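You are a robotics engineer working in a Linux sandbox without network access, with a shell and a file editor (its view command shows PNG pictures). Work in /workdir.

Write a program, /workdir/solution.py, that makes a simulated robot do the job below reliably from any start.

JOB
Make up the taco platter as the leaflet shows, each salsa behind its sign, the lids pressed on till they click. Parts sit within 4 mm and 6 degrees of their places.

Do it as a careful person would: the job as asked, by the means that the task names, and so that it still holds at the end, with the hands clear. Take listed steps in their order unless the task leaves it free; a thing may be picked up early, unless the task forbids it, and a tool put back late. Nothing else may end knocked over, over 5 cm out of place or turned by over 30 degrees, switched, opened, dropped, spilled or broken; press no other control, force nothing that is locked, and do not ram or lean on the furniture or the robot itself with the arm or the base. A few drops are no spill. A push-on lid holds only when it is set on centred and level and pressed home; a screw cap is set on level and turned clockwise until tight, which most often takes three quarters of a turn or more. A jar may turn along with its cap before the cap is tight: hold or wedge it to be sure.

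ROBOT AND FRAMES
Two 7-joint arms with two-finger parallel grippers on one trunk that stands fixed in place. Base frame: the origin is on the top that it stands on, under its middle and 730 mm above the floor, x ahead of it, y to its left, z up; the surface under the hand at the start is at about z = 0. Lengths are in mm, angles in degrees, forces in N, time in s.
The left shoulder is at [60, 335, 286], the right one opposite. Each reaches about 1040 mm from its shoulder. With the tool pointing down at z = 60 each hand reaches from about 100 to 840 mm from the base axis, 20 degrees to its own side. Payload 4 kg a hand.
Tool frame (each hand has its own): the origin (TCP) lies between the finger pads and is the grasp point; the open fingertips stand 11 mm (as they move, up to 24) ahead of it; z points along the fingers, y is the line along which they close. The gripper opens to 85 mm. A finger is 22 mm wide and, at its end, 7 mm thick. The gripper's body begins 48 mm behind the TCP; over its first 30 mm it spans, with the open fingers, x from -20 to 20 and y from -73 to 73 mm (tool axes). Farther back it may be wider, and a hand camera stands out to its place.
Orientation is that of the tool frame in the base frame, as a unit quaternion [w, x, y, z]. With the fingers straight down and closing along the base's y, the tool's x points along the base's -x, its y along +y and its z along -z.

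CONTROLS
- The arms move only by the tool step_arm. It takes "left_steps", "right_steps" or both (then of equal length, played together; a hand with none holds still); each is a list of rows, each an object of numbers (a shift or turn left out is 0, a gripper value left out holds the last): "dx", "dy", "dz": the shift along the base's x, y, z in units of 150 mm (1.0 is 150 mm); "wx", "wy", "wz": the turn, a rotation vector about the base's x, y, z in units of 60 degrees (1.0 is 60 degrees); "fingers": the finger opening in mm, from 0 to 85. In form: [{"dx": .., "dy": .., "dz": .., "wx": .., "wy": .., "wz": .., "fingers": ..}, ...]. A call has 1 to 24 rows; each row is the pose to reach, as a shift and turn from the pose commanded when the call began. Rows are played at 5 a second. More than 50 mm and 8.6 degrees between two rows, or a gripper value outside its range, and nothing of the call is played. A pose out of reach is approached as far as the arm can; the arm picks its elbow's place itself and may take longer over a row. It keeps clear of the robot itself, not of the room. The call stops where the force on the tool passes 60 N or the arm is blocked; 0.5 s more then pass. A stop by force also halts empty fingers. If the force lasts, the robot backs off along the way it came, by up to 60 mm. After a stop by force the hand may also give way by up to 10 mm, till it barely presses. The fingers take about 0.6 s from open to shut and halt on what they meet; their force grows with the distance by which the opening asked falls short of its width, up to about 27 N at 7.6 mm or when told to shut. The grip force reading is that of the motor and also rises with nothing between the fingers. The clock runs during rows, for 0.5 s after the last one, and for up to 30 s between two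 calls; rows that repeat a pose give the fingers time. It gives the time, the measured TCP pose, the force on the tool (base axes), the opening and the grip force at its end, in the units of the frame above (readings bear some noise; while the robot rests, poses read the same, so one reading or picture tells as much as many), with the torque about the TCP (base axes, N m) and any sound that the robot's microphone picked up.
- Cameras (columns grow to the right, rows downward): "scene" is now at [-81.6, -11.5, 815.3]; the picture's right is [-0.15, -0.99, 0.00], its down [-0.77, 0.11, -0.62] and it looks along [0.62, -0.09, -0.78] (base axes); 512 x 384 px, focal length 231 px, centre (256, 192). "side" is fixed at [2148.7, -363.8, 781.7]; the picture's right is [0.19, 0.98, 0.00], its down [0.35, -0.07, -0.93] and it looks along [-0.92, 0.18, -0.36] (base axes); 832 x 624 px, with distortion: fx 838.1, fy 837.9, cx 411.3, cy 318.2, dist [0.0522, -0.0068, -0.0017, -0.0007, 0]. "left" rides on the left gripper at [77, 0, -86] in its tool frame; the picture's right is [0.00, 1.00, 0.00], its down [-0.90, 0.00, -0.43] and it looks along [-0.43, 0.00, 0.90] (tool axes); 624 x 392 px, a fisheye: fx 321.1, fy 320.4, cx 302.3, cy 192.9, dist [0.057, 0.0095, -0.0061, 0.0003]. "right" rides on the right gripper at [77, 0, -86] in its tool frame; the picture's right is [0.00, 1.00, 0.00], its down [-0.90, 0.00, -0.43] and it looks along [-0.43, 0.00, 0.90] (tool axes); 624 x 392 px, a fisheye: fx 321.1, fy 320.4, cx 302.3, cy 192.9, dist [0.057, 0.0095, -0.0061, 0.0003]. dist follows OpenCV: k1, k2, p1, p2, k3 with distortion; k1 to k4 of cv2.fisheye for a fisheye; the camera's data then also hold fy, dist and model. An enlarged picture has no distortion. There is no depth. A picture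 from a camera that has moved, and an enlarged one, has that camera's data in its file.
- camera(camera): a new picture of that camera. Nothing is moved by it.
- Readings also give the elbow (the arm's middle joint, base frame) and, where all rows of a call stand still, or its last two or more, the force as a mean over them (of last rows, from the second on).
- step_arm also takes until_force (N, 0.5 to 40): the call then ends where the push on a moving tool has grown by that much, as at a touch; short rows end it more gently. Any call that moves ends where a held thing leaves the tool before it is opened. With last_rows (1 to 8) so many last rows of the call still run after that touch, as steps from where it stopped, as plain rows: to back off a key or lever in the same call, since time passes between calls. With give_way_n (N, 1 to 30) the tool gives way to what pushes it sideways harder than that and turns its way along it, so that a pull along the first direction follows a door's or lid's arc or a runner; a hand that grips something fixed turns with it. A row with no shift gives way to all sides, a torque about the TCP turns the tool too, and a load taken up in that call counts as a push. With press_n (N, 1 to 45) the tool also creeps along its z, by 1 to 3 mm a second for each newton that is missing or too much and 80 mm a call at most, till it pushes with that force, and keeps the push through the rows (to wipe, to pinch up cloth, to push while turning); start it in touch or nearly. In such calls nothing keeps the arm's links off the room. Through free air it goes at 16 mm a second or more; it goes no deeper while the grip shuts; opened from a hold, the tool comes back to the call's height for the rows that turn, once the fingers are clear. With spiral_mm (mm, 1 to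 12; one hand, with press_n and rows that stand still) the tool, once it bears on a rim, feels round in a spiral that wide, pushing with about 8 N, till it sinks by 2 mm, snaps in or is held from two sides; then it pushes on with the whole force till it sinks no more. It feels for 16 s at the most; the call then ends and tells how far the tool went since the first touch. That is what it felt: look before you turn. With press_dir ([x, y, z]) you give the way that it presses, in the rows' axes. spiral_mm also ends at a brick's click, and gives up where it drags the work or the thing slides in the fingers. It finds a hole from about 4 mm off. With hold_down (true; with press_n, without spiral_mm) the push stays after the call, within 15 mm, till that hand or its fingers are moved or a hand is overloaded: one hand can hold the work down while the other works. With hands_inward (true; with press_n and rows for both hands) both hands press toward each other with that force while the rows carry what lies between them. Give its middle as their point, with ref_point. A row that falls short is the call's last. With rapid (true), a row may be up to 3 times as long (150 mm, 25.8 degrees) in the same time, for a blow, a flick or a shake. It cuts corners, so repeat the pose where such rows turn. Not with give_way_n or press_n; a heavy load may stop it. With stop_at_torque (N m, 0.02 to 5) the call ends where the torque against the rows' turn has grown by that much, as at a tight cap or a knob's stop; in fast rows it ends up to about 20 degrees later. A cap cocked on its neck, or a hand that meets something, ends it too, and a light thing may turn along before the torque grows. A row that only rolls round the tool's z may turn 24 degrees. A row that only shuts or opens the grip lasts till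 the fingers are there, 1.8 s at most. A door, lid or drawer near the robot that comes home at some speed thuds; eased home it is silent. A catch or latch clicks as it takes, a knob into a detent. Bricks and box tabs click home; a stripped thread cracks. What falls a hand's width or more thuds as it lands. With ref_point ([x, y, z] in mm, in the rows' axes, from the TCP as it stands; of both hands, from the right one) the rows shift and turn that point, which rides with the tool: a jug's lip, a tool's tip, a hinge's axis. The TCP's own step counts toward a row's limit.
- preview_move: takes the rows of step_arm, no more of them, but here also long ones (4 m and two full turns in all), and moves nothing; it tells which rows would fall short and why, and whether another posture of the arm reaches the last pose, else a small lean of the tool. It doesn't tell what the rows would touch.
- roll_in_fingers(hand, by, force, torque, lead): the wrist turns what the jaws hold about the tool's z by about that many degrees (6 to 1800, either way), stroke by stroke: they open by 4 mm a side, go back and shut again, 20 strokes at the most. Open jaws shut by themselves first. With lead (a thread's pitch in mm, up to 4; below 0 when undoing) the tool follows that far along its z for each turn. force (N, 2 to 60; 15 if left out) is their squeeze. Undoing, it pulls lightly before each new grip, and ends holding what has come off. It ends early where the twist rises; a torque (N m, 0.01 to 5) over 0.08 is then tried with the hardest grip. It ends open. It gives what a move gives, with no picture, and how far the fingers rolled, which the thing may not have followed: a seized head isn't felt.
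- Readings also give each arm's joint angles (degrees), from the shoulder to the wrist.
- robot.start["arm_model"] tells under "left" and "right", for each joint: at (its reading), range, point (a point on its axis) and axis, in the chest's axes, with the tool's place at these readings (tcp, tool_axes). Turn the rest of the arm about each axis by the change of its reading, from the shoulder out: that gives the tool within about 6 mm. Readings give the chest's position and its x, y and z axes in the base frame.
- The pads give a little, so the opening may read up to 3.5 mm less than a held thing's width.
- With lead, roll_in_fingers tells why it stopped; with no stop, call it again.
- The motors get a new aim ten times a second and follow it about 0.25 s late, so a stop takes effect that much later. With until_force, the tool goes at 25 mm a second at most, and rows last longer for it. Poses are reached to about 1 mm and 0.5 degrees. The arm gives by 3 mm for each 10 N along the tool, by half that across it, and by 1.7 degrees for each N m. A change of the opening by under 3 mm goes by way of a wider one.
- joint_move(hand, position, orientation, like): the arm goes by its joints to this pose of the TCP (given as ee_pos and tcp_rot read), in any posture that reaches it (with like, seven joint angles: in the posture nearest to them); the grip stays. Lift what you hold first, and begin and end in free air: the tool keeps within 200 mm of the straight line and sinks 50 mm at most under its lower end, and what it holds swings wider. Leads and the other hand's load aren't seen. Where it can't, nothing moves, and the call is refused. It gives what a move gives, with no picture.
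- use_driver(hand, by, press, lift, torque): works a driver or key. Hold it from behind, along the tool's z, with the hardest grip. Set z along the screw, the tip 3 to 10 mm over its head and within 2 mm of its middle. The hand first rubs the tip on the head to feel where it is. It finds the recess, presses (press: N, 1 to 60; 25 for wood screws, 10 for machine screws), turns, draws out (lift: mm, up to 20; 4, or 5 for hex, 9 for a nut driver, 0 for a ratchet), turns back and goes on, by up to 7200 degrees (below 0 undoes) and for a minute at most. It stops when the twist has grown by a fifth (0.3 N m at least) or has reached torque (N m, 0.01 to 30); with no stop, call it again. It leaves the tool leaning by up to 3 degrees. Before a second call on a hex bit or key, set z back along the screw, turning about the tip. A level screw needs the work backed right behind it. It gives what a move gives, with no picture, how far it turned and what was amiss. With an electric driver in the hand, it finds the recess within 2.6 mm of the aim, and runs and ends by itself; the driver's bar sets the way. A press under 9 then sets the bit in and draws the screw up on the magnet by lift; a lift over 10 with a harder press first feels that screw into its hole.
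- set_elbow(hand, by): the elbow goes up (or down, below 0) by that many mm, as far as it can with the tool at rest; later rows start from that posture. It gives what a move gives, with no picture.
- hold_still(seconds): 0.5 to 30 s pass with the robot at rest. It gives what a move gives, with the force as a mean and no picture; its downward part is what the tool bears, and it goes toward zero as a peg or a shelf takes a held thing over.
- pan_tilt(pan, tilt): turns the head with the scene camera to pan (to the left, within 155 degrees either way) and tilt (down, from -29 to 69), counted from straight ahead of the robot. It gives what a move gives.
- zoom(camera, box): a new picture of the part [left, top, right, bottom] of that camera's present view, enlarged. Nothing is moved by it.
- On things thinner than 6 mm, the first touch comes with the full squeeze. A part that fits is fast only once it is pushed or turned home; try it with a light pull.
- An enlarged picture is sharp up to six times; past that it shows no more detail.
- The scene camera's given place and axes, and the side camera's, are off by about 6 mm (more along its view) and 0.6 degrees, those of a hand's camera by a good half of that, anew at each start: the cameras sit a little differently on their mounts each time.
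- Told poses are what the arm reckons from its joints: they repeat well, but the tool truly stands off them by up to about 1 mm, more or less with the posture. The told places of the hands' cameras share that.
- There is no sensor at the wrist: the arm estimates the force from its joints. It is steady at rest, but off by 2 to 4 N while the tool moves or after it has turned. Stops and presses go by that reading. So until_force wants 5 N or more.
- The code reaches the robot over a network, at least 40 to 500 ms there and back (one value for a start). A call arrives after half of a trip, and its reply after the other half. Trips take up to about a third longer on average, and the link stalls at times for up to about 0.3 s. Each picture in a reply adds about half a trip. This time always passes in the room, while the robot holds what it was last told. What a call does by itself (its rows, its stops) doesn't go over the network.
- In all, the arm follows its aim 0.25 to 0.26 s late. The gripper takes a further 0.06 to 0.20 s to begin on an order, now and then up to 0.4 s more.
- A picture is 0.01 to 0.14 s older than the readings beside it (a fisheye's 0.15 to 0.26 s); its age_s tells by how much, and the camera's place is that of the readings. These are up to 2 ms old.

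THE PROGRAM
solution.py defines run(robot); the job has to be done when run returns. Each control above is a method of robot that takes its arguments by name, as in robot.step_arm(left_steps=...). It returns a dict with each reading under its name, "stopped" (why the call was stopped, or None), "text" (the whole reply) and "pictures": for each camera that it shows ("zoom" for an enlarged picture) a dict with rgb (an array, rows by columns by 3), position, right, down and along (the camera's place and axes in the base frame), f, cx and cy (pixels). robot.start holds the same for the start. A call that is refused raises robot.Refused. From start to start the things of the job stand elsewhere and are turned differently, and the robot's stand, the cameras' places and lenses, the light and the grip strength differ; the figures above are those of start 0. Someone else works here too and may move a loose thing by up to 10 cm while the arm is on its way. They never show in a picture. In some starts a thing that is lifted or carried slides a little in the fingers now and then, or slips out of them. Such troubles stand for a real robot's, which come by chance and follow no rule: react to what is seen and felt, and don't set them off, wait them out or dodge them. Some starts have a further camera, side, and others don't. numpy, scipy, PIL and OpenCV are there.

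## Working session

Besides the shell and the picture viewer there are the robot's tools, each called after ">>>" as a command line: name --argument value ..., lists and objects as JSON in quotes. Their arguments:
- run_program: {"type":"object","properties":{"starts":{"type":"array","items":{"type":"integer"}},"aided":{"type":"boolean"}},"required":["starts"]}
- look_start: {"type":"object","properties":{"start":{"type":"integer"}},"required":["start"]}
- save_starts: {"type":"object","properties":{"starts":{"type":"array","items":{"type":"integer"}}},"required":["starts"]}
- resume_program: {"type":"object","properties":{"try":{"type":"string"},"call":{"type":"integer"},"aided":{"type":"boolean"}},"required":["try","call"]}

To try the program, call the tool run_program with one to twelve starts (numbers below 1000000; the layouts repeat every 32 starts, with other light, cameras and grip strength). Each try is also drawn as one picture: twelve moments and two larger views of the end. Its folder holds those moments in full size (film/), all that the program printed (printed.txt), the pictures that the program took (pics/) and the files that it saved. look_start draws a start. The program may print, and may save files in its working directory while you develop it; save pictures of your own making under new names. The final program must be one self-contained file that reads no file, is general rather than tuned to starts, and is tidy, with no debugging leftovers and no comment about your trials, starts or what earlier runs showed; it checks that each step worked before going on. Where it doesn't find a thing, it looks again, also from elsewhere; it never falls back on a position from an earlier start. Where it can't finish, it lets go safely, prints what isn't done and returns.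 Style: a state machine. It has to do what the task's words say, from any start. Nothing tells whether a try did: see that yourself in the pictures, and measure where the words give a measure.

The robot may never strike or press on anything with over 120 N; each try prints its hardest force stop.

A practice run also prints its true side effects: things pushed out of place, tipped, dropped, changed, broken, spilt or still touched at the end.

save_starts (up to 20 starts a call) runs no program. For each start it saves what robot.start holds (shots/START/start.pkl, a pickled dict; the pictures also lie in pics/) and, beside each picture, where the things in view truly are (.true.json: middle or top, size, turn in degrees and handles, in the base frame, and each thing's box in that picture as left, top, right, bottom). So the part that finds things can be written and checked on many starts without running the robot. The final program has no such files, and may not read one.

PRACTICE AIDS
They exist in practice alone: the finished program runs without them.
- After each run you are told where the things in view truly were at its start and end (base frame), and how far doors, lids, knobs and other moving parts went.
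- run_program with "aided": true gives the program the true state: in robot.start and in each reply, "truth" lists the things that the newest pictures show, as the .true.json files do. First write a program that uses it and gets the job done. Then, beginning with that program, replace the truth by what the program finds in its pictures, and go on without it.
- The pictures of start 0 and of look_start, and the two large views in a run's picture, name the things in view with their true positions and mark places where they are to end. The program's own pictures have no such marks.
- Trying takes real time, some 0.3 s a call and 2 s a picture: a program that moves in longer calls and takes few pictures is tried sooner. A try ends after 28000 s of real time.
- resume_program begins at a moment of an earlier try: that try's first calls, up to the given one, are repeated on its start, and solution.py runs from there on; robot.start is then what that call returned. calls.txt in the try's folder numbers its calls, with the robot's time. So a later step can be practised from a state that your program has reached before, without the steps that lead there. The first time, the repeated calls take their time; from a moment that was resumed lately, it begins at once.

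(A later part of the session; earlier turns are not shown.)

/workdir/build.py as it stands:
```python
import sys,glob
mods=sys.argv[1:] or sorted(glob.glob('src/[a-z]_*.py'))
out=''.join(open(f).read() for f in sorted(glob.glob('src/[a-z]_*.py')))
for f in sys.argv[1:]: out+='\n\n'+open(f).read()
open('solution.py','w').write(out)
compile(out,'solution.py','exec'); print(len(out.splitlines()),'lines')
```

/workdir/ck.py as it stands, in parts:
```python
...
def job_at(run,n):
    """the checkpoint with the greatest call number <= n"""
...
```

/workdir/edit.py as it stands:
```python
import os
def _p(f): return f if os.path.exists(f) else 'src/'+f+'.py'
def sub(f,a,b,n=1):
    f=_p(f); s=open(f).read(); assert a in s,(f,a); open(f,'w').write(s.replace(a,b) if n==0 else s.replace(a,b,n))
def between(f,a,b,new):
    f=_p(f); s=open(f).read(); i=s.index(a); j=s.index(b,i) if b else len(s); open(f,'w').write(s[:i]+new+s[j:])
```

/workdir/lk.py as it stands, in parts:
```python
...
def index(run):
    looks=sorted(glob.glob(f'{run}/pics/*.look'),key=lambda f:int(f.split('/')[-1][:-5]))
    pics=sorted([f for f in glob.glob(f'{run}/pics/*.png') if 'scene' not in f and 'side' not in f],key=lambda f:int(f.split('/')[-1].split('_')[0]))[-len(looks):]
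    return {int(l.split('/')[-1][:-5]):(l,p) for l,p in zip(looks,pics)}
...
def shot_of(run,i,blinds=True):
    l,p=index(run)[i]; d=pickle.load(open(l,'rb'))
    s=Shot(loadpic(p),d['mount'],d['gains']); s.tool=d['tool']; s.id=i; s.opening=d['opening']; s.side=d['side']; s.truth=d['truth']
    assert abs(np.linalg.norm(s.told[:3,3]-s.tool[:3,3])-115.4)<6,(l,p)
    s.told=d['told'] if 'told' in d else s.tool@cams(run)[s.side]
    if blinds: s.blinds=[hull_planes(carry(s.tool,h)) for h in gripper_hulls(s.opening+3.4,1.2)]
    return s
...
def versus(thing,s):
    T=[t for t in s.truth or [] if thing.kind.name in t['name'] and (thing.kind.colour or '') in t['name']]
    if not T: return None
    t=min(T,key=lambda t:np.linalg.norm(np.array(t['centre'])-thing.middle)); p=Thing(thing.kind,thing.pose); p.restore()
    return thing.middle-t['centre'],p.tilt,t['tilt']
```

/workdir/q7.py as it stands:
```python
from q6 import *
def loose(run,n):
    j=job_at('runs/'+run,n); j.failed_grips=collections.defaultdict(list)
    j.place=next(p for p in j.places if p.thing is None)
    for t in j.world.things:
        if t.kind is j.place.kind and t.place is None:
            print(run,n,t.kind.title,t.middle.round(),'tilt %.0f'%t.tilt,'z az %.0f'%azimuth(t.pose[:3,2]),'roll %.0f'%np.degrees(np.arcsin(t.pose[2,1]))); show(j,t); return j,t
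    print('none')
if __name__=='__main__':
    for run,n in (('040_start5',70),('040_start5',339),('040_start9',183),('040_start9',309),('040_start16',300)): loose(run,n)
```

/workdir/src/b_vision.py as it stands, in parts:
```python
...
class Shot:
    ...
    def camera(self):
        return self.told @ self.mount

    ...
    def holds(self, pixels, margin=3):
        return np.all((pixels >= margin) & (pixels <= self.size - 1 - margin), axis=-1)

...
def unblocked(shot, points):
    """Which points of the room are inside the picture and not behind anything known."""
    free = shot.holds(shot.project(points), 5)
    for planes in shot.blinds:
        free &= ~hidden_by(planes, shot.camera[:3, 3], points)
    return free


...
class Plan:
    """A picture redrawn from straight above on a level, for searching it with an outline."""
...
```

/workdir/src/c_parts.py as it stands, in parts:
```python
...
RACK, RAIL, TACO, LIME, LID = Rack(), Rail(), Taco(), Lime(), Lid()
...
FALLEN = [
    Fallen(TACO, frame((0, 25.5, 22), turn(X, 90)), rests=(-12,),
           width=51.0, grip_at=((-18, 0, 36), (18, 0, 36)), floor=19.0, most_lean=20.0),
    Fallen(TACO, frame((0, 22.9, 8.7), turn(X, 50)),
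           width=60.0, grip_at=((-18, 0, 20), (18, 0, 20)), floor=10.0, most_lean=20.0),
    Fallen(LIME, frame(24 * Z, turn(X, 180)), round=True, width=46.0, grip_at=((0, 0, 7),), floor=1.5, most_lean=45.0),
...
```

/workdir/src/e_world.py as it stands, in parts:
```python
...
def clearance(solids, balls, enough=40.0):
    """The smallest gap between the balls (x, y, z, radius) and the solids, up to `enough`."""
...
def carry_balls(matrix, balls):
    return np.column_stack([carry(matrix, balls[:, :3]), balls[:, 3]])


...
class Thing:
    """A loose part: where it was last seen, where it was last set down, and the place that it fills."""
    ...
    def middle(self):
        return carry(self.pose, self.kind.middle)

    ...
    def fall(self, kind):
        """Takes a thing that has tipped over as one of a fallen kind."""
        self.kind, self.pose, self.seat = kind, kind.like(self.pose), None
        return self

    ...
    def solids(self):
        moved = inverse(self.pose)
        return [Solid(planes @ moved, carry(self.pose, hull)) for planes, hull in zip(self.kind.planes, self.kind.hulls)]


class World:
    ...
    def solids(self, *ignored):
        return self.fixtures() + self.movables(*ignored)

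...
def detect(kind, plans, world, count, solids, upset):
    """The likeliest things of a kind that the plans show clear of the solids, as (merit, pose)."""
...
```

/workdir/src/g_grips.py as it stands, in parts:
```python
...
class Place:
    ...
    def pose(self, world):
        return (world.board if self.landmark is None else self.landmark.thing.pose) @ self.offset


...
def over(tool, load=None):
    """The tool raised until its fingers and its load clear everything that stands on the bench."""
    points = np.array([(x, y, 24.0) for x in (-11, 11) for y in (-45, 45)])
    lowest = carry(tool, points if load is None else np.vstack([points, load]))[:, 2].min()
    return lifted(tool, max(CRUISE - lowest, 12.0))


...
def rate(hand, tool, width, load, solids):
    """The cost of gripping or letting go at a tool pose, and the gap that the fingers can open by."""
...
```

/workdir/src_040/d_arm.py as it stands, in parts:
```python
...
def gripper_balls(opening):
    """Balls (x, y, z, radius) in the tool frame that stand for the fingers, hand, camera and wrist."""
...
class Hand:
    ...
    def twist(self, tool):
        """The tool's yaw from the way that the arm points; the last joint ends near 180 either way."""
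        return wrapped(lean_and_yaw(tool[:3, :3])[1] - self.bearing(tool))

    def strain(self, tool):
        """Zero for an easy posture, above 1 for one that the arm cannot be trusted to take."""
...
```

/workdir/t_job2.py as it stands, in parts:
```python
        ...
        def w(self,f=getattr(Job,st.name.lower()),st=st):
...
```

```bash
cd /workdir && cat > /tmp/q8.py <<'EOF'
from q7 import *
run='runs/040_start10'
j=job_at(run,320); w=j.world
for i in sorted(index(run)):
    if not 305<i<360: continue
    s=shot_of(run,i); T=[t for t in s.truth or [] if 'lime' in t['name'] and t['tilt']>50]
    if not T: continue
    c=np.array(T[0]['centre'])
    if not unblocked(s,c[None]).all(): continue
    f=detect(LIME,[Plan(s,c,100.,6.)],w,1,w.solids(),True)
    print(i,round(np.linalg.norm(s.camera[:3,3]-c)),c,[(round(m,2),versus(Thing(LIME,p),s)) for m,p in f[:2]])
run='runs/040_start16'
j=job_at(run,300); w=j.world; w.things=[t for t in w.things if t.place]
for i in sorted(index(run)):
    if not 280<i<315: continue
    s=shot_of(run,i); T=[t for t in s.truth or [] if 'lime' in t['name'] and t['tilt']>50]
    if not T: continue
    c=np.array(T[0]['centre'])
    if not unblocked(s,c[None]).all(): continue
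    f=detect(LIME,[Plan(s,c,100.,6.)],w,1,w.solids(),True)
    print(i,round(np.linalg.norm(s.camera[:3,3]-c)),c,[(round(m,2),versus(Thing(LIME,p),s)) for m,p in f[:2]])
for run,n in (('040_start5',339),('040_start9',183)):
    j,t=loose(run,n); w=j.world
    for o in w.things:
        if o is not t and np.linalg.norm(o.middle-t.middle)<130: print('   near',o.kind.title,o.middle.round())
    k=[k for k in FALLEN if k.proper is t.kind][0]; f=Thing(t.kind,t.pose).fall(k); so=w.solids(t)
    for hand in j.hands:
        for base,hold in holds(k,k.grip_at):
            tool=f.pose@hold
            if hand.strain(tool)<1.3: print(hand.side,round(base,1),tool[:3,3].round(),'strain %.2f %.2f'%(hand.strain(tool),hand.strain(over(tool))),'twist %.0f'%hand.twist(tool),'room %.1f'%clearance(so,carry_balls(tool,gripper_balls(57.))),rate(hand,tool,50,None,so))
EOF
PYTHONPATH=. python /tmp/q8.py
```

```text
Traceback (most recent call last):
  File "/tmp/q8.py", line 1, in <module>
    from q7 import *
  File "/workdir/q7.py", line 1, in <module>
    from q6 import *
  File "/workdir/q6.py", line 1, in <module>
    from q2 import *
  File "/workdir/q2.py", line 1, in <module>
    from ck import *
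  File "/workdir/ck.py", line 1, in <module>
    from lk import *
  File "/workdir/lk.py", line 1, in <module>
    from geofit import *
  File "/workdir/geofit.py", line 2, in <module>
    from devlib import loadpic
  File "/workdir/devlib.py", line 1, in <module>
    import numpy as np, cv2, json, glob, pickle
ModuleNotFoundError: No module named 'cv2'
```

```bash
cd /workdir && cp /tmp/q8.py q8.py && python q8.py
```

```text
ck 301
307 401 [ 443. -187.   32.] [(0.2, (array([-0.06, -2.84, -7.6 ]), 74.59413927795347, 73)), (0.19, (array([  0.25,  -4.59, -12.91]), 72.89708757762412, 73))]
310 421 [ 443. -187.   32.] [(0.41, (array([-4.4 , -2.22, -7.68]), 71.08984847001933, 73))]
319 230 [ 443. -187.   32.] [(0.41, (array([-0.17,  0.32, -1.1 ]), 73.20133386623357, 73))]
323 523 [ 443. -187.   32.] [(0.44, (array([-0.12,  7.16, -6.6 ]), 74.59345318003147, 73)), (0.42, (array([-1.8 , -0.45, -0.59]), 68.35324091395282, 73))]
325 551 [ 443. -187.   32.] [(0.2, (array([-5.92,  8.55, -6.62]), 70.92021756894006, 73))]
327 433 [ 443. -187.   32.] [(0.23, (array([  1.12,  -5.74, -10.8 ]), 74.80144821108989, 73)), (0.2, (array([  1.47,  -7.15, -13.4 ]), 74.45854081104973, 73))]
330 412 [ 443. -187.   32.] [(0.43, (array([-3.49, -2.34, -8.01]), 72.35659196594113, 73))]
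337 230 [ 443. -187.   32.] [(0.4, (array([-0.26,  0.08, -1.17]), 73.1644183524226, 73))]
339 224 [ 443. -187.   32.] [(0.18, (array([-0.62,  0.05, -2.49]), 71.82922493767764, 73))]
343 550 [ 443. -187.   32.] [(0.17, (array([ 2.98,  8.03, -7.69]), 74.48509961003404, 73))]
347 400 [ 443. -187.   32.] [(0.24, (array([-12.01,   3.26,  -8.23]), 23.976166430669867, 73))]
350 434 [ 443. -187.   32.] [(0.36, (array([-4.58, -3.56, -7.34]), 72.15468663393068, 73))]
357 229 [ 443. -187.   32.] [(0.18, (array([-0.53, -0.04, -2.31]), 71.66351213808747, 73))]
ck 297
307 207 [ 470. -246.   24.] [(0.44, (array([-1.3 ,  0.86,  0.05]), 178.56390684296198, 180))]
310 200 [ 470. -246.   24.] [(0.43, (array([-1.05,  1.11,  0.24]), 179.48938029180107, 180))]
313 129 [ 470. -246.   24.] [(0.35, (array([-1.17,  1.44, -0.01]), 178.46236041047212, 180))]
ck 339
040_start5 339 orange sign [669. 279.  15.] tilt 90 z az -0 roll -2
 no leg cpu 0.7
   near red cup [562. 218.  33.]
   near green cup [647. 219.  33.]
   near orange cup [566. 325.  28.]
left 0.0 [651. 279.  35.] strain 0.00 0.00 twist 4 room -8.7 (inf, 0.0)
left 0.0 [651. 279.  35.] strain 1.18 1.18 twist -176 room -8.7 (inf, 0.0)
left 0.4 [650. 279.  36.] strain 0.00 0.00 twist 5 room -8.8 (inf, 0.0)
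left 0.4 [653. 279.  36.] strain 1.18 1.19 twist -176 room -8.8 (inf, 0.0)
left 0.6 [653. 279.  36.] strain 0.00 0.00 twist 4 room -8.8 (inf, 0.0)
left 0.6 [650. 279.  36.] strain 1.17 1.18 twist -175 room -8.8 (inf, 0.0)
left 1.5 [648. 279.  37.] strain 0.00 0.00 twist 5 room -8.8 (inf, 0.0)
left 1.5 [655. 279.  37.] strain 1.19 1.20 twist -176 room -7.5 (inf, 0.0)
left 1.9 [655. 279.  37.] strain 0.00 0.00 twist 4 room -7.5 (inf, 0.0)
left 1.9 [648. 279.  37.] strain 1.16 1.17 twist -175 room -8.8 (inf, 0.0)
left 3.4 [647. 279.  37.] strain 0.00 0.00 twist 5 room -8.8 (inf, 0.0)
left 3.4 [655. 279.  37.] strain 1.20 1.20 twist -176 room -7.2 (inf, 0.0)
left 4.0 [655. 279.  37.] strain 0.17 0.44 twist 4 room -7.2 (inf, 0.0)
left 4.0 [647. 279.  37.] strain 1.16 1.16 twist -175 room -8.8 (inf, 0.0)
left 6.0 [648. 279.  38.] strain 0.00 0.00 twist 6 room -8.8 (inf, 0.0)
left 6.0 [655. 279.  38.] strain 1.20 1.21 twist -177 room -7.3 (inf, 0.0)
left 6.8 [655. 279.  38.] strain 0.75 0.92 twist 3 room -7.3 (inf, 0.0)
left 6.8 [648. 279.  38.] strain 1.15 1.15 twist -174 room -8.8 (inf, 0.0)
ck 183
040_start9 183 orange sign [742. 191.   4.] tilt 94 z az -82 roll 16
 no leg cpu 0.5
   near green cup [692. 211.  33.]
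```

```bash
cd /workdir && python - <<'EOF'
from edit import *
between('t_odd.py','SCEN=[','DROPS=2','''SCEN=[(('lime',),{'lime 1':'flip','lime 2':'flip'},dict(lime=0.5)),
      (('sign',),{},dict(sign=0.85)),
      (('lime',),{'lime 2':'flip'},dict(lime=0.9)),
      (('rail','cup','lid'),{},dict(rail=0.3,cup=0.6,lid=0.6)),
      (('lime',),{'lime 1':'flip'},dict(lime=0.9)),
      (('sign',),{},dict(sign=0.85))]
''')
EOF
rm -rf scen; python build.py harness.py t_drop.py t_job.py t_odd.py; df -h /workdir | tail -1; du -sh runs
```

```text
2600 lines
/dev/vda        252G   19G   63G  24% /
18G	runs
```

>>> run_program --starts '[4,7,8,13,14,15]' --aided true

```text
start 4: the program ran to its end; ended at 378 s after 169 calls; force stops 0; side effects: none; picture: runs/041_start4/film.png
truly, at the start (base frame, mm): serving board middle [627.0, -66.0, 28.0], turned 91.0 degrees; steel taco rack middle [381.0, -402.0, 27.0], turned 17.0 degrees; black salsa rail middle [442.0, -68.0, 19.0], turned 91.0 degrees; beef taco middle [672.0, -513.0, 38.0], turned 113.0 degrees; beef taco middle [672.0, -385.0, 38.0], turned 91.0 degrees; beef taco middle [670.0, -305.0, 38.0], turned 91.0 degrees; lime half middle [556.0, -378.0, 24.0], turned 23.0 degrees; lime half middle [543.0, -545.0, 14.0], turned -74.0 degrees; red salsa cup middle [679.0, 272.0, 33.0], turned 3.0 degrees; red salsa sign middle [606.0, 349.0, 34.0], turned 91.0 degrees; green salsa cup middle [612.0, 193.0, 33.0], turned 93.0 degrees; green salsa sign middle [456.0, 347.0, 34.0], turned 91.0 degrees; orange salsa cup middle [571.0, 427.0, 21.0], turned 10.0 degrees; orange salsa sign middle [681.0, 350.0, 34.0], turned 91.0 degrees; white salsa cup middle [727.0, 423.0, 21.0], turned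 80.0 degrees; white salsa sign middle [531.0, 348.0, 34.0], turned 91.0 degrees
truly, at the end (base frame, mm): serving board middle [627.0, -66.0, 28.0], turned 91.0 degrees; steel taco rack middle [381.0, -402.0, 27.0], turned 17.0 degrees; black salsa rail middle [442.0, -68.0, 19.0], turned 91.0 degrees; beef taco middle [672.0, -513.0, 38.0], turned 113.0 degrees; beef taco middle [672.0, -385.0, 38.0], turned 91.0 degrees; beef taco middle [670.0, -305.0, 38.0], turned 91.0 degrees; lime half middle [545.0, 62.0, 40.0], turned -117.0 degrees; lime half middle [608.0, 63.0, 40.0], turned 41.0 degrees; red salsa cup middle [679.0, 272.0, 33.0], turned 3.0 degrees; red salsa sign middle [606.0, 349.0, 34.0], turned 91.0 degrees; green salsa cup middle [612.0, 193.0, 33.0], turned 93.0 degrees; green salsa sign middle [456.0, 347.0, 34.0], turned 91.0 degrees; orange salsa cup middle [571.0, 427.0, 21.0], turned 10.0 degrees; orange salsa sign middle [681.0, 350.0, 34.0], turned 91.0 degrees; white salsa cup middle [727.0, 423.0, 21.0], turned 80.0 degrees; white salsa sign middle [531.0, 348.0, 34.0], turned 91.0 degrees
scenario 0 ('lime',)
no flip
lime 1 @ 52: Setback in PUT: the right arm was stopped (stopped in row 9 (right hand): the held thing left the tool; the commanded pose is now the measured one).
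lime 1 @ 71: Setback in PUT: TEST DROP.
lime 1 @ 92: Setback in TAKE: TEST DROP.
The platter is made up.
t 378 calls 169 cpu 59 real 597 MB 346

start 7: the program ran to its end; ended at 613 s after 277 calls; force stops 0; side effects: none; picture: runs/041_start7/film.png
truly, at the start (base frame, mm): serving board middle [615.0, -75.0, 28.0], turned 90.0 degrees; steel taco rack middle [360.0, -429.0, 25.0], turned -92.0 degrees; black salsa rail middle [430.0, -75.0, 19.0], turned 90.0 degrees; beef taco middle [665.0, -559.0, 34.0], turned -152.0 degrees; beef taco middle [655.0, -395.0, 38.0], turned 90.0 degrees; beef taco middle [655.0, -315.0, 38.0], turned 90.0 degrees; lime half middle [541.0, -531.0, 24.0], turned 116.0 degrees; lime half middle [468.0, -405.0, 24.0], turned 111.0 degrees; red salsa cup middle [394.0, 327.0, 33.0], turned 176.0 degrees; red salsa sign middle [600.0, 340.0, 34.0], turned 90.0 degrees; green salsa cup middle [725.0, 142.0, 33.0], turned 178.0 degrees; green salsa sign middle [450.0, 340.0, 34.0], turned 90.0 degrees; orange salsa cup middle [340.0, 225.0, 21.0], turned 25.0 degrees; orange salsa sign middle [675.0, 340.0, 34.0], turned 90.0 degrees; white salsa cup middle [641.0, 231.0, 33.0], turned 13.0 degrees; white salsa sign middle [525.0, 340.0, 34.0], turned 90.0 degrees
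truly, at the end (base frame, mm): serving board middle [615.0, -75.0, 28.0], turned 90.0 degrees; steel taco rack middle [360.0, -429.0, 25.0], turned -92.0 degrees; black salsa rail middle [430.0, -75.0, 19.0], turned 90.0 degrees; beef taco middle [665.0, -559.0, 34.0], turned -151.0 degrees; beef taco middle [655.0, -395.0, 38.0], turned 90.0 degrees; beef taco middle [655.0, -315.0, 38.0], turned 90.0 degrees; lime half middle [541.0, -531.0, 24.0], turned 116.0 degrees; lime half middle [468.0, -405.0, 24.0], turned 111.0 degrees; red salsa cup middle [394.0, 327.0, 33.0], turned 176.0 degrees; red salsa sign middle [715.0, -185.0, 50.0], turned 90.0 degrees; green salsa cup middle [727.0, 142.0, 33.0], turned 178.0 degrees; green salsa sign middle [715.0, -112.0, 50.0], turned -90.0 degrees; orange salsa cup middle [340.0, 225.0, 21.0], turned 25.0 degrees; orange salsa sign middle [715.0, -38.0, 50.0], turned 90.0 degrees; white salsa cup middle [641.0, 231.0, 33.0], turned 13.0 degrees; white salsa sign middle [715.0, 36.0, 50.0], turned 90.0 degrees
scenario 5 ('sign',)
The green sign is off its place and is set anew.
green sign @ 94: Setback in PUT: TEST DROP.
green sign @ 113: Setback in PUT: TEST DROP.
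white sign @ 168: Setback in PUT: TEST DROP.
white sign @ 186: Setback in TAKE: the white sign is not in the grip.
white sign @ 207: Setback in TAKE: the white sign is not in the grip.
white sign @ 226: Setback in TAKE: the white sign is not between the fingers.
The platter is made up.
t 612 calls 277 cpu 87 real 916 MB 346

start 8: the program ran to its end; ended at 753 s after 433 calls; force stops 0; side effects: none; picture: runs/041_start8/film.png
truly, at the start (base frame, mm): serving board middle [565.0, -25.0, 28.0], turned 90.0 degrees; steel taco rack middle [356.0, -441.0, 28.0], turned -66.0 degrees; black salsa rail middle [380.0, -25.0, 19.0], turned 90.0 degrees; beef taco middle [605.0, -425.0, 38.0], turned 90.0 degrees; beef taco middle [605.0, -345.0, 38.0], turned 90.0 degrees; beef taco middle [605.0, -265.0, 38.0], turned 90.0 degrees; lime half middle [487.0, -361.0, 24.0], turned 7.0 degrees; lime half middle [598.0, -517.0, 12.0], turned 160.0 degrees; red salsa cup middle [508.0, 483.0, 21.0], turned -126.0 degrees; red salsa sign middle [550.0, 390.0, 34.0], turned 90.0 degrees; green salsa cup middle [682.0, 389.0, 33.0], turned 88.0 degrees; green salsa sign middle [400.0, 390.0, 34.0], turned 90.0 degrees; orange salsa cup middle [361.0, 467.0, 21.0], turned 106.0 degrees; orange salsa sign middle [625.0, 390.0, 34.0], turned 90.0 degrees; white salsa cup middle [622.0, 203.0, 33.0], turned 13.0 degrees; white salsa sign middle [475.0, 390.0, 34.0], turned 90.0 degrees
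truly, at the end (base frame, mm): serving board middle [565.0, -25.0, 28.0], turned 90.0 degrees; steel taco rack middle [356.0, -441.0, 28.0], turned -66.0 degrees; black salsa rail middle [617.0, -25.0, 35.0], turned 90.0 degrees; beef taco middle [605.0, -425.0, 38.0], turned 90.0 degrees; beef taco middle [605.0, -345.0, 38.0], turned 90.0 degrees; beef taco middle [605.0, -265.0, 38.0], turned 90.0 degrees; lime half middle [487.0, -361.0, 24.0], turned 7.0 degrees; lime half middle [598.0, -517.0, 12.0], turned 160.0 degrees; red salsa cup middle [618.0, -137.0, 49.0], turned -111.0 degrees; red salsa sign middle [550.0, 390.0, 34.0], turned 90.0 degrees; green salsa cup middle [617.0, -61.0, 49.0], turned -6.0 degrees; green salsa sign middle [400.0, 390.0, 34.0], turned 90.0 degrees; orange salsa cup middle [618.0, 12.0, 49.0], turned 120.0 degrees; orange salsa sign middle [625.0, 390.0, 34.0], turned 90.0 degrees; white salsa cup middle [617.0, 86.0, 49.0], turned -2.0 degrees; white salsa sign middle [475.0, 390.0, 34.0], turned 90.0 degrees
scenario 3 ('rail', 'cup', 'lid')
rail @ 56: Setback in PUT: TEST DROP.
red cup @ 94: Setback in PUT: TEST DROP.
green cup @ 168: Setback in PUT: TEST DROP.
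lid of the red cup @ 259: Setback in PUT: TEST DROP.
lid of the red cup @ 268: Setback in APPROACH: the lid is not seen where it was.
lid of the red cup @ 276: Setback in APPROACH: the lid is not seen where it was.
lid of the red cup @ 285: Setback in APPROACH: the lid is not seen where it was.
Second look: the lid is not seen where it was.
lid of the orange cup @ 350: Setback in PUT: TEST DROP.
lid of the orange cup @ 371: Setback in PUT: TEST DROP.
The platter is made up.
t 753 calls 433 cpu 114 real 1234 MB 348

start 13: the program ran to its end; ended at 626 s after 325 calls; force stops 0; side effects: none; picture: runs/041_start13/film.png
truly, at the start (base frame, mm): serving board middle [665.0, -25.0, 28.0], turned 90.0 degrees; steel taco rack middle [390.0, -393.0, 25.0], turned -42.0 degrees; black salsa rail middle [480.0, -25.0, 19.0], turned 90.0 degrees; beef taco middle [687.0, -539.0, 16.0], turned -62.0 degrees; beef taco middle [705.0, -345.0, 38.0], turned 90.0 degrees; beef taco middle [705.0, -265.0, 38.0], turned 90.0 degrees; lime half middle [587.0, -251.0, 24.0], turned -140.0 degrees; lime half middle [775.0, -435.0, 24.0], turned -43.0 degrees; red salsa cup middle [392.0, 354.0, 21.0], turned 113.0 degrees; red salsa sign middle [650.0, 390.0, 34.0], turned 90.0 degrees; green salsa cup middle [585.0, 482.0, 21.0], turned 124.0 degrees; green salsa sign middle [500.0, 390.0, 34.0], turned 90.0 degrees; orange salsa cup middle [678.0, 277.0, 33.0], turned 76.0 degrees; orange salsa sign middle [725.0, 390.0, 34.0], turned 90.0 degrees; white salsa cup middle [776.0, 459.0, 26.0], turned 165.0 degrees; white salsa sign middle [575.0, 390.0, 34.0], turned 90.0 degrees
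truly, at the end (base frame, mm): serving board middle [665.0, -25.0, 28.0], turned 90.0 degrees; steel taco rack middle [390.0, -393.0, 25.0], turned -42.0 degrees; black salsa rail middle [479.0, -25.0, 19.0], turned 90.0 degrees; beef taco middle [687.0, -539.0, 16.0], turned -62.0 degrees; beef taco middle [705.0, -345.0, 38.0], turned 90.0 degrees; beef taco middle [705.0, -265.0, 38.0], turned 90.0 degrees; lime half middle [587.0, -251.0, 24.0], turned -140.0 degrees; lime half middle [775.0, -435.0, 24.0], turned -43.0 degrees; red salsa cup middle [392.0, 354.0, 21.0], turned 113.0 degrees; red salsa sign middle [765.0, -136.0, 50.0], turned -90.0 degrees; green salsa cup middle [585.0, 482.0, 21.0], turned 124.0 degrees; green salsa sign middle [745.0, -84.0, 37.0], turned -85.0 degrees; orange salsa cup middle [678.0, 278.0, 33.0], turned 76.0 degrees; orange salsa sign middle [765.0, 12.0, 50.0], turned 90.0 degrees; white salsa cup middle [776.0, 459.0, 26.0], turned 165.0 degrees; white salsa sign middle [765.0, 86.0, 50.0], turned 90.0 degrees
scenario 1 ('sign',)
red sign @ 82: Setback in PUT: TEST DROP.
red sign @ 108: Setback in HAND_OVER: the left arm was stopped (stopped in row 14 (left hand): the held thing left the tool; the commanded pose is now the measured one).
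green sign @ 169: Setback in PUT: TEST DROP.
The green sign is off its place and is set anew.
green sign @ 227: Setback in PUT: TEST DROP.
green sign @ 233: Setback in CHOOSE: no hand can bring the green sign to its place.
green sign @ 237: Setback in CHOOSE: no hand can bring the green sign to its place.
green sign @ 241: Setback in CHOOSE: no hand can bring the green sign to its place.
green sign @ 245: Setback in CHOOSE: no hand can bring the green sign to its place.
GIVE UP green sign
white sign @ 275: Setback in TAKE: TEST DROP.
white sign @ 292: Setback in TAKE: TEST DROP.
The platter is made up.
t 626 calls 325 cpu 112 real 971 MB 365

start 14: the program ran to its end; ended at 299 s after 142 calls; force stops 0; side effects: none; picture: runs/041_start14/film.png
truly, at the start (base frame, mm): serving board middle [665.0, -125.0, 28.0], turned 90.0 degrees; steel taco rack middle [454.0, -549.0, 28.0], turned 116.0 degrees; black salsa rail middle [480.0, -125.0, 19.0], turned 90.0 degrees; beef taco middle [705.0, -525.0, 38.0], turned 90.0 degrees; beef taco middle [705.0, -445.0, 38.0], turned 90.0 degrees; beef taco middle [705.0, -365.0, 38.0], turned 90.0 degrees; lime half middle [612.0, -599.0, 16.0], turned -3.0 degrees; lime half middle [599.0, -521.0, 24.0], turned -10.0 degrees; red salsa cup middle [540.0, 381.0, 21.0], turned -175.0 degrees; red salsa sign middle [650.0, 290.0, 34.0], turned 90.0 degrees; green salsa cup middle [708.0, 390.0, 21.0], turned 172.0 degrees; green salsa sign middle [500.0, 290.0, 34.0], turned 90.0 degrees; orange salsa cup middle [779.0, 283.0, 33.0], turned 102.0 degrees; orange salsa sign middle [725.0, 290.0, 34.0], turned 90.0 degrees; white salsa cup middle [702.0, 195.0, 33.0], turned -90.0 degrees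; white salsa sign middle [575.0, 290.0, 34.0], turned 90.0 degrees
truly, at the end (base frame, mm): serving board middle [665.0, -125.0, 28.0], turned 90.0 degrees; steel taco rack middle [454.0, -549.0, 28.0], turned 116.0 degrees; black salsa rail middle [480.0, -125.0, 19.0], turned 90.0 degrees; beef taco middle [705.0, -525.0, 38.0], turned 90.0 degrees; beef taco middle [705.0, -445.0, 38.0], turned 90.0 degrees; beef taco middle [705.0, -365.0, 38.0], turned 90.0 degrees; lime half middle [586.0, 3.0, 40.0], turned -43.0 degrees; lime half middle [647.0, 3.0, 40.0], turned 36.0 degrees; red salsa cup middle [540.0, 381.0, 21.0], turned -175.0 degrees; red salsa sign middle [650.0, 290.0, 34.0], turned 90.0 degrees; green salsa cup middle [708.0, 390.0, 21.0], turned 172.0 degrees; green salsa sign middle [500.0, 290.0, 34.0], turned 90.0 degrees; orange salsa cup middle [779.0, 283.0, 33.0], turned 102.0 degrees; orange salsa sign middle [725.0, 290.0, 34.0], turned 90.0 degrees; white salsa cup middle [702.0, 195.0, 33.0], turned -90.0 degrees; white salsa sign middle [575.0, 290.0, 34.0], turned 90.0 degrees
scenario 4 ('lime',)
no flip
lime 2 @ 84: Setback in TAKE: TEST DROP.
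lime 2 @ 105: Setback in PUT: TEST DROP.
The platter is made up.
t 299 calls 142 cpu 49 real 454 MB 351

start 15: the program ran to its end; ended at 286 s after 144 calls; force stops 0; side effects: none; picture: runs/041_start15/film.png
truly, at the start (base frame, mm): serving board middle [615.0, -75.0, 28.0], turned 90.0 degrees; steel taco rack middle [446.0, -420.0, 28.0], turned -13.0 degrees; black salsa rail middle [430.0, -75.0, 19.0], turned 90.0 degrees; beef taco middle [640.0, -572.0, 26.0], turned 114.0 degrees; beef taco middle [655.0, -395.0, 38.0], turned 90.0 degrees; beef taco middle [655.0, -315.0, 38.0], turned 90.0 degrees; lime half middle [728.0, -468.0, 24.0], turned 68.0 degrees; lime half middle [511.0, -551.0, 15.0], turned 170.0 degrees; red salsa cup middle [336.0, 236.0, 21.0], turned 171.0 degrees; red salsa sign middle [600.0, 340.0, 34.0], turned 90.0 degrees; green salsa cup middle [690.0, 160.0, 33.0], turned 90.0 degrees; green salsa sign middle [450.0, 340.0, 34.0], turned 90.0 degrees; orange salsa cup middle [666.0, 417.0, 21.0], turned 111.0 degrees; orange salsa sign middle [675.0, 340.0, 34.0], turned 90.0 degrees; white salsa cup middle [668.0, 232.0, 33.0], turned -13.0 degrees; white salsa sign middle [525.0, 340.0, 34.0], turned 90.0 degrees
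truly, at the end (base frame, mm): serving board middle [615.0, -75.0, 28.0], turned 90.0 degrees; steel taco rack middle [446.0, -420.0, 28.0], turned -13.0 degrees; black salsa rail middle [430.0, -75.0, 19.0], turned 90.0 degrees; beef taco middle [640.0, -572.0, 26.0], turned 114.0 degrees; beef taco middle [655.0, -395.0, 38.0], turned 90.0 degrees; beef taco middle [655.0, -315.0, 38.0], turned 90.0 degrees; lime half middle [597.0, 53.0, 40.0], turned 59.0 degrees; lime half middle [535.0, 53.0, 40.0], turned 34.0 degrees; red salsa cup middle [336.0, 236.0, 21.0], turned 171.0 degrees; red salsa sign middle [600.0, 340.0, 34.0], turned 90.0 degrees; green salsa cup middle [690.0, 160.0, 33.0], turned 90.0 degrees; green salsa sign middle [450.0, 340.0, 34.0], turned 90.0 degrees; orange salsa cup middle [666.0, 417.0, 21.0], turned 111.0 degrees; orange salsa sign middle [675.0, 340.0, 34.0], turned 90.0 degrees; white salsa cup middle [668.0, 232.0, 33.0], turned -13.0 degrees; white salsa sign middle [525.0, 340.0, 34.0], turned 90.0 degrees
scenario 2 ('lime',)
lime 1 @ 70: Setback in PUT: TEST DROP.
lime 1 @ 88: Setback in PUT: TEST DROP.
The platter is made up.
t 286 calls 144 cpu 71 real 488 MB 348
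```

```bash
cd /workdir; for s in 4 14 15; do echo == $s; grep -n -E "DROP|tilt|Giver|flip" runs/041_start$s/dbg.txt | cut -c1-170 | head -34; done
```

```text
== 4
3:    rack [ 381. -402.   23.] 6 | steel taco rack d=[-0.2 -0.4 -3.9] tilt 6.4/5
4:    rail [443. -70.  19.] 0 | black salsa rail d=[ 0.8 -1.6  0. ] tilt 0.1/0
5:    taco [ 671. -386.   37.] 0 | beef taco d=[-0.6 -1.2 -0.6] tilt 0.0/0
6:    taco [ 672. -514.   37.] 0 | beef taco d=[-0.1 -0.6 -0.5] tilt 0.0/0
7:    taco [ 671. -306.   38.] 0 | beef taco d=[ 0.6 -1.4 -0.5] tilt 0.0/0
8:    lime [ 557. -379.   24.] 0 | lime half d=[ 0.7 -0.6  0.1] tilt 0.0/0
9:    lime [ 542. -547.   15.] 14 | lime half d=[-1.  -1.5  0.5] tilt 13.7/14
14:    red cup [680. 271.  33.] 0 | red salsa cup d=[ 1.  -0.7 -0. ] tilt 0.0/0
15:    green cup [612. 192.  33.] 0 | green salsa cup d=[ 0.5 -0.6 -0.1] tilt 0.0/0
16:    orange cup [572. 426.  21.] 0 | orange salsa cup d=[ 0.7 -0.9 -0. ] tilt 0.0/0
17:    white cup [728. 422.  21.] 0 | white salsa cup d=[ 1.2 -1.1 -0. ] tilt 0.0/0
18:    red sign [608. 349.  34.] 0 | red salsa sign d=[ 1.8 -0.3 -0. ] tilt 0.0/0
19:    green sign [455. 346.  30.] 2 | green salsa sign d=[-1.  -0.8 -4. ] tilt 2.3/0
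20:    orange sign [682. 349.  34.] 0 | orange salsa sign d=[ 1.3 -0.6 -0. ] tilt 0.0/0
21:    white sign [532. 348.  34.] 0 | white salsa sign d=[ 0.6 -0.3 -0. ] tilt 0.0/0
24:  measure 43 lime [-0.4 -0.8  0.2  0.   0.   0. ] merit 0.54 | lime half d=[0.2 0.1 0.3] tilt 0.0/0
25:  measure 46 lime [ 0.4 -0.1 -0.   0.   0.   0. ] merit 0.51 | lime half d=[-0.1 -0.1  0.2] tilt 0.0/0
35:    lime [ 542. -547.   15.] 14 | lime half d=[-1.  -1.5  0.5] tilt 13.7/14
36:    lime [ 565. -276.   24.] 0 | lime half d=[ 0.1 -1.4  0. ] tilt 0.0/0
39:  measure 61 lime [ 0.1  0.9  0.1 -0.  -0.   0. ] merit 0.54 | lime half d=[ 0.2 -0.5  0.1] tilt 0.0/0
40:  measure 64 lime [-0.3  0.1  0.  -0.   0.  -0. ] merit 0.54 | lime half d=[-0.1 -0.4  0.1] tilt 0.0/0
45:  DROP lime [ 582. -127.  130.]
46:  SETBACK TEST DROP
50:    lime [ 542. -547.   15.] 14 | lime half d=[-1.  -1.5  0.5] tilt 13.7/14
51:    lime [ 543. -156.   38.] 179 | lime half d=[-1.9 -0.7 -2.4] tilt 179.4/180
54:  measure 79 lime [ 1.4  1.1 -0.5 -0.2  0.4 -0. ] merit 0.47 | lime half d=[ 0.4 -0.3  0.3] tilt 13.6/14
55:  measure 83 lime [-0.2  0.2 -0.2  0.1  0.  -0. ] merit 0.48 | lime half d=[ 0.2 -0.   0.2] tilt 13.6/14
59:  DROP lime [ 544. -547.  133.]
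61:  SETBACK TEST DROP
65:    lime [ 543. -156.   38.] 179 | lime half d=[-1.9 -0.7 -2.4] tilt 179.4/180
66:    lime [ 542. -548.   12.] 0 | lime half d=[-0.5 -1.1  0.2] tilt 0.0/0
69:  measure 100 lime [ 0.4  0.8 -0.1  0.  -0.   0. ] merit 0.46 | lime half d=[-0.2 -0.3  0.1] tilt 0.0/0
70:  measure 105 lime [-0.6  0.8  0.1  0.  -0.   0. ] merit 0.53 | lime half d=[-0.8  0.5  0.2] tilt 0.0/0
75:  load 113 [ 0.3 -0.2  0.4  0.   0.1 -0. ] sup 0.91 | lime half d=[-0.8 -0.3  0.5] tilt 0.2/0
== 14
2:  measure 46 taco [-0.7  0.8  0.  -0.  -0.  -0.1] merit 0.58 | beef taco d=[-0.3 -0.1 -0.6] tilt 0.0/0
3:  measure 48 taco [-1.1  0.8 -0.   0.  -0.  -0.1] merit 0.58 | beef taco d=[-0.3 -0.1 -0.5] tilt 0.0/0
4:  measure 50 lime [ 1.2  2.5  1.4 -3.3  1.7  0. ] merit 0.45 | lime half d=[-0.6 -0.2  0.5] tilt 43.4/44
6:    rack [ 453. -550.   27.] 0 | steel taco rack d=[-0.6 -0.8 -0.9] tilt 0.2/0
7:    rail [ 480. -126.   19.] 0 | black salsa rail d=[ 0.2 -1.2 -0.1] tilt 0.2/0
8:    taco [ 705. -526.   37.] 0 | beef taco d=[-0.3 -0.9 -0.6] tilt 0.0/0
9:    taco [ 705. -445.   37.] 0 | beef taco d=[-0.3 -0.1 -0.6] tilt 0.0/0
10:    taco [ 705. -365.   37.] 0 | beef taco d=[-0.3 -0.1 -0.5] tilt 0.0/0
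11:    lime [ 599. -522.   24.] 0 | lime half d=[-0.5 -1.3  0.1] tilt 0.0/0
12:    lime [ 611. -599.   17.] 43 | lime half d=[-0.6 -0.2  0.5] tilt 43.4/44
17:    red cup [541. 382.  21.] 0 | red salsa cup d=[ 1.2  0.6 -0.1] tilt 0.1/0
18:    green cup [710. 389.  21.] 0 | green salsa cup d=[ 1.5 -0.6 -0. ] tilt 0.0/0
19:    orange cup [779. 282.  33.] 0 | orange salsa cup d=[ 0.5 -0.8 -0.1] tilt 0.0/0
20:    white cup [702. 195.  33.] 0 | white salsa cup d=[ 0.2 -0.4 -0.1] tilt 0.0/0
21:    red sign [651. 289.  34.] 0 | red salsa sign d=[ 0.8 -0.7  0. ] tilt 0.0/0
22:    green sign [500. 288.  34.] 0 | green salsa sign d=[ 0.3 -1.5 -0. ] tilt 0.0/0
23:    orange sign [726. 289.  34.] 0 | orange salsa sign d=[ 0.5 -0.8  0. ] tilt 0.0/0
24:    white sign [575. 288.  34.] 0 | white salsa sign d=[ 0.2 -1.7 -0. ] tilt 0.0/0
27:  measure 53 lime [-1.6 -1.1  0.2 -0.   0.   0. ] merit 0.54 | lime half d=[-0.6  0.7  0.3] tilt 0.0/0
28:  measure 56 lime [ 0.4  0.7  0.  -0.  -0.   0. ] merit 0.50 | lime half d=[-0.2  0.   0.4] tilt 0.0/0
33:  load 63 [ 0.3 -0.2  0.3 -0.   0.1  0. ] sup 0.89 | lime half d=[-0.1 -0.6  0.1] tilt 0.3/0
35:  load 65 [ 0.2 -0.   0.3 -0.1  0.   0. ] sup 0.87 | lime half d=[ 0.3 -0.3  1. ] tilt 0.3/0
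39:  measure 70 lime [ 0.3 -0.2 -0.  -0.2 -0.  -0. ] merit 0.49 | lime half d=[ 0.3 -0.2  0.7] tilt 0.2/0
42:  measure 72 lime [ 0.3 -0.5  0.5 -0.4  0.6  0. ] merit 0.35 | lime half d=[-0.2 -0.8  0.6] tilt 42.9/43
43:  measure 76 lime [-0.4  0.4 -0.3  0.   0.   0. ] merit 0.38 | lime half d=[-0.5 -0.3  0.6] tilt 42.9/43
47:  DROP lime [ 612. -607.  135.]
49:  SETBACK TEST DROP
53:    lime [648.   2.  40.] 0 | lime half d=[ 0.7 -0.6 -0. ] tilt 0.2/0
54:    lime [ 605. -610.   12.] 0 | lime half d=[-0.1  0.1  0.1] tilt 0.0/0
57:  measure 93 lime [ 0.5 -0.7  0.2 -0.1 -0.   0. ] merit 0.47 | lime half d=[ 0.4 -0.6  0.3] tilt 0.1/0
58:  measure 97 lime [-0.2  0.3  0.2 -0.   0.  -0. ] merit 0.48 | lime half d=[ 0.2 -0.3  0.5] tilt 0.1/0
63:  DROP lime [587. -74. 128.]
64:  SETBACK TEST DROP
68:    lime [648.   2.  40.] 0 | lime half d=[ 0.7 -0.6 -0. ] tilt 0.2/0
== 15
2:  measure 41 taco [ 0.3 -0.  -0.2  0.   0.  -0.1] merit 0.11 | beef taco d=[ 1.   0.8 -0.7] tilt 0.0/0
3:  measure 57 taco [ 0.3  0.2 -0.2  0.  -0.  -0.1] merit 0.10 | beef taco d=[ 1.2  1.  -0.8] tilt 0.0/0
5:    rack [ 447. -419.   27.] 0 | steel taco rack d=[ 1.1  1.3 -0.7] tilt 0.1/0
6:    rail [430. -74.  19.] 0 | black salsa rail d=[ 0.4  0.7 -0.3] tilt 0.0/0
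7:    taco [ 656. -394.   37.] 0 | beef taco d=[ 1.2  0.5 -0.6] tilt 0.0/0
8:    taco [ 656. -315.   38.] 0 | beef taco d=[ 1.1  0.4 -0.5] tilt 0.0/0
9:    lime [ 729. -467.   24.] 0 | lime half d=[ 0.9  0.8 -0. ] tilt 0.0/0
10:    lime [ 512. -550.   14.] 24 | lime half d=[ 1.3  0.9 -1.3] tilt 24.5/25
15:    red cup [337. 236.  21.] 0 | red salsa cup d=[ 0.6 -0.4 -0.1] tilt 0.1/0
16:    green cup [691. 159.  33.] 0 | green salsa cup d=[ 1.4 -1.  -0.1] tilt 0.0/0
17:    orange cup [666. 418.  18.] 2 | orange salsa cup d=[ 0.5  0.7 -2.8] tilt 2.2/0
18:    white cup [669. 231.  33.] 0 | white salsa cup d=[ 1.4 -0.6  0.2] tilt 0.1/0
19:    red sign [601. 340.  34.] 0 | red salsa sign d=[ 1.  -0.1 -0. ] tilt 0.0/0
20:    green sign [450. 341.  34.] 0 | green salsa sign d=[ 0.4  1.  -0. ] tilt 0.0/0
21:    orange sign [676. 340.  34.] 0 | orange salsa sign d=[ 1.3 -0.2 -0. ] tilt 0.0/0
22:    white sign [525. 341.  34.] 0 | white salsa sign d=[0.3 0.7 0. ] tilt 0.0/0
25:  measure 60 lime [ 0.4 -0.   0.  -0.  -0.   0. ] merit 0.52 | lime half d=[1.4 0.8 0. ] tilt 0.0/0
26:  measure 63 lime [-0.2  0.   0.1  0.   0.   0. ] merit 0.48 | lime half d=[1.1 0.8 0.1] tilt 0.0/0
31:  DROP lime [635. -95. 130.]
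32:  SETBACK TEST DROP
36:    lime [ 512. -550.   14.] 24 | lime half d=[ 1.3  0.9 -1.3] tilt 24.5/25
37:    lime [ 655. -175.   41.] 7 | lime half d=[-0.3 -0.   1.4] tilt 7.2/0
40:  measure 78 lime [ 2.9  0.8 -1.   0.6 -7.2  0. ] merit 0.53 | lime half d=[0.9 0.6 0.1] tilt 0.0/0
41:  measure 81 lime [ 0.2  0.2 -0.1  0.  -0.   0. ] merit 0.50 | lime half d=[1.1 0.8 0. ] tilt 0.0/0
46:  DROP lime [626. -51. 129.]
47:  SETBACK TEST DROP
51:    lime [ 512. -550.   14.] 24 | lime half d=[ 1.3  0.9 -1.3] tilt 24.5/25
52:    lime [635. -87.  48.] 4 | lime half d=[1.1 2.1 8.1] tilt 4.2/0
55:  measure 97 lime [ 0.1  1.7 -7.9  4.2 -0.   0. ] merit 0.46 | lime half d=[1.2 2.3 0.1] tilt 0.0/0
56:  measure 100 lime [-0.3 -0.8  0.1  0.   0.   0. ] merit 0.51 | lime half d=[0.9 1.5 0.2] tilt 0.0/0
61:  load 107 [ 0.1  0.4  0.3 -0.1 -0.   0. ] sup 0.88 | lime half d=[0.3 1.6 0.5] tilt 0.1/0
63:  load 109 [ 0.1  0.   0.2  0.  -0.  -0. ] sup 0.86 | lime half d=[0.5 1.6 0.8] tilt 0.1/0
67:  measure 113 lime [ 0.2 -0.  -0.1 -0.   0.1  0. ] merit 0.52 | lime half d=[0.7 1.4 0. ] tilt 0.1/0
70:  measure 116 lime [-0.8  1.   1.2  0.2  0.  -0. ] merit 0.40 | lime half d=[0.5 1.2 0.2] tilt 24.7/25
```

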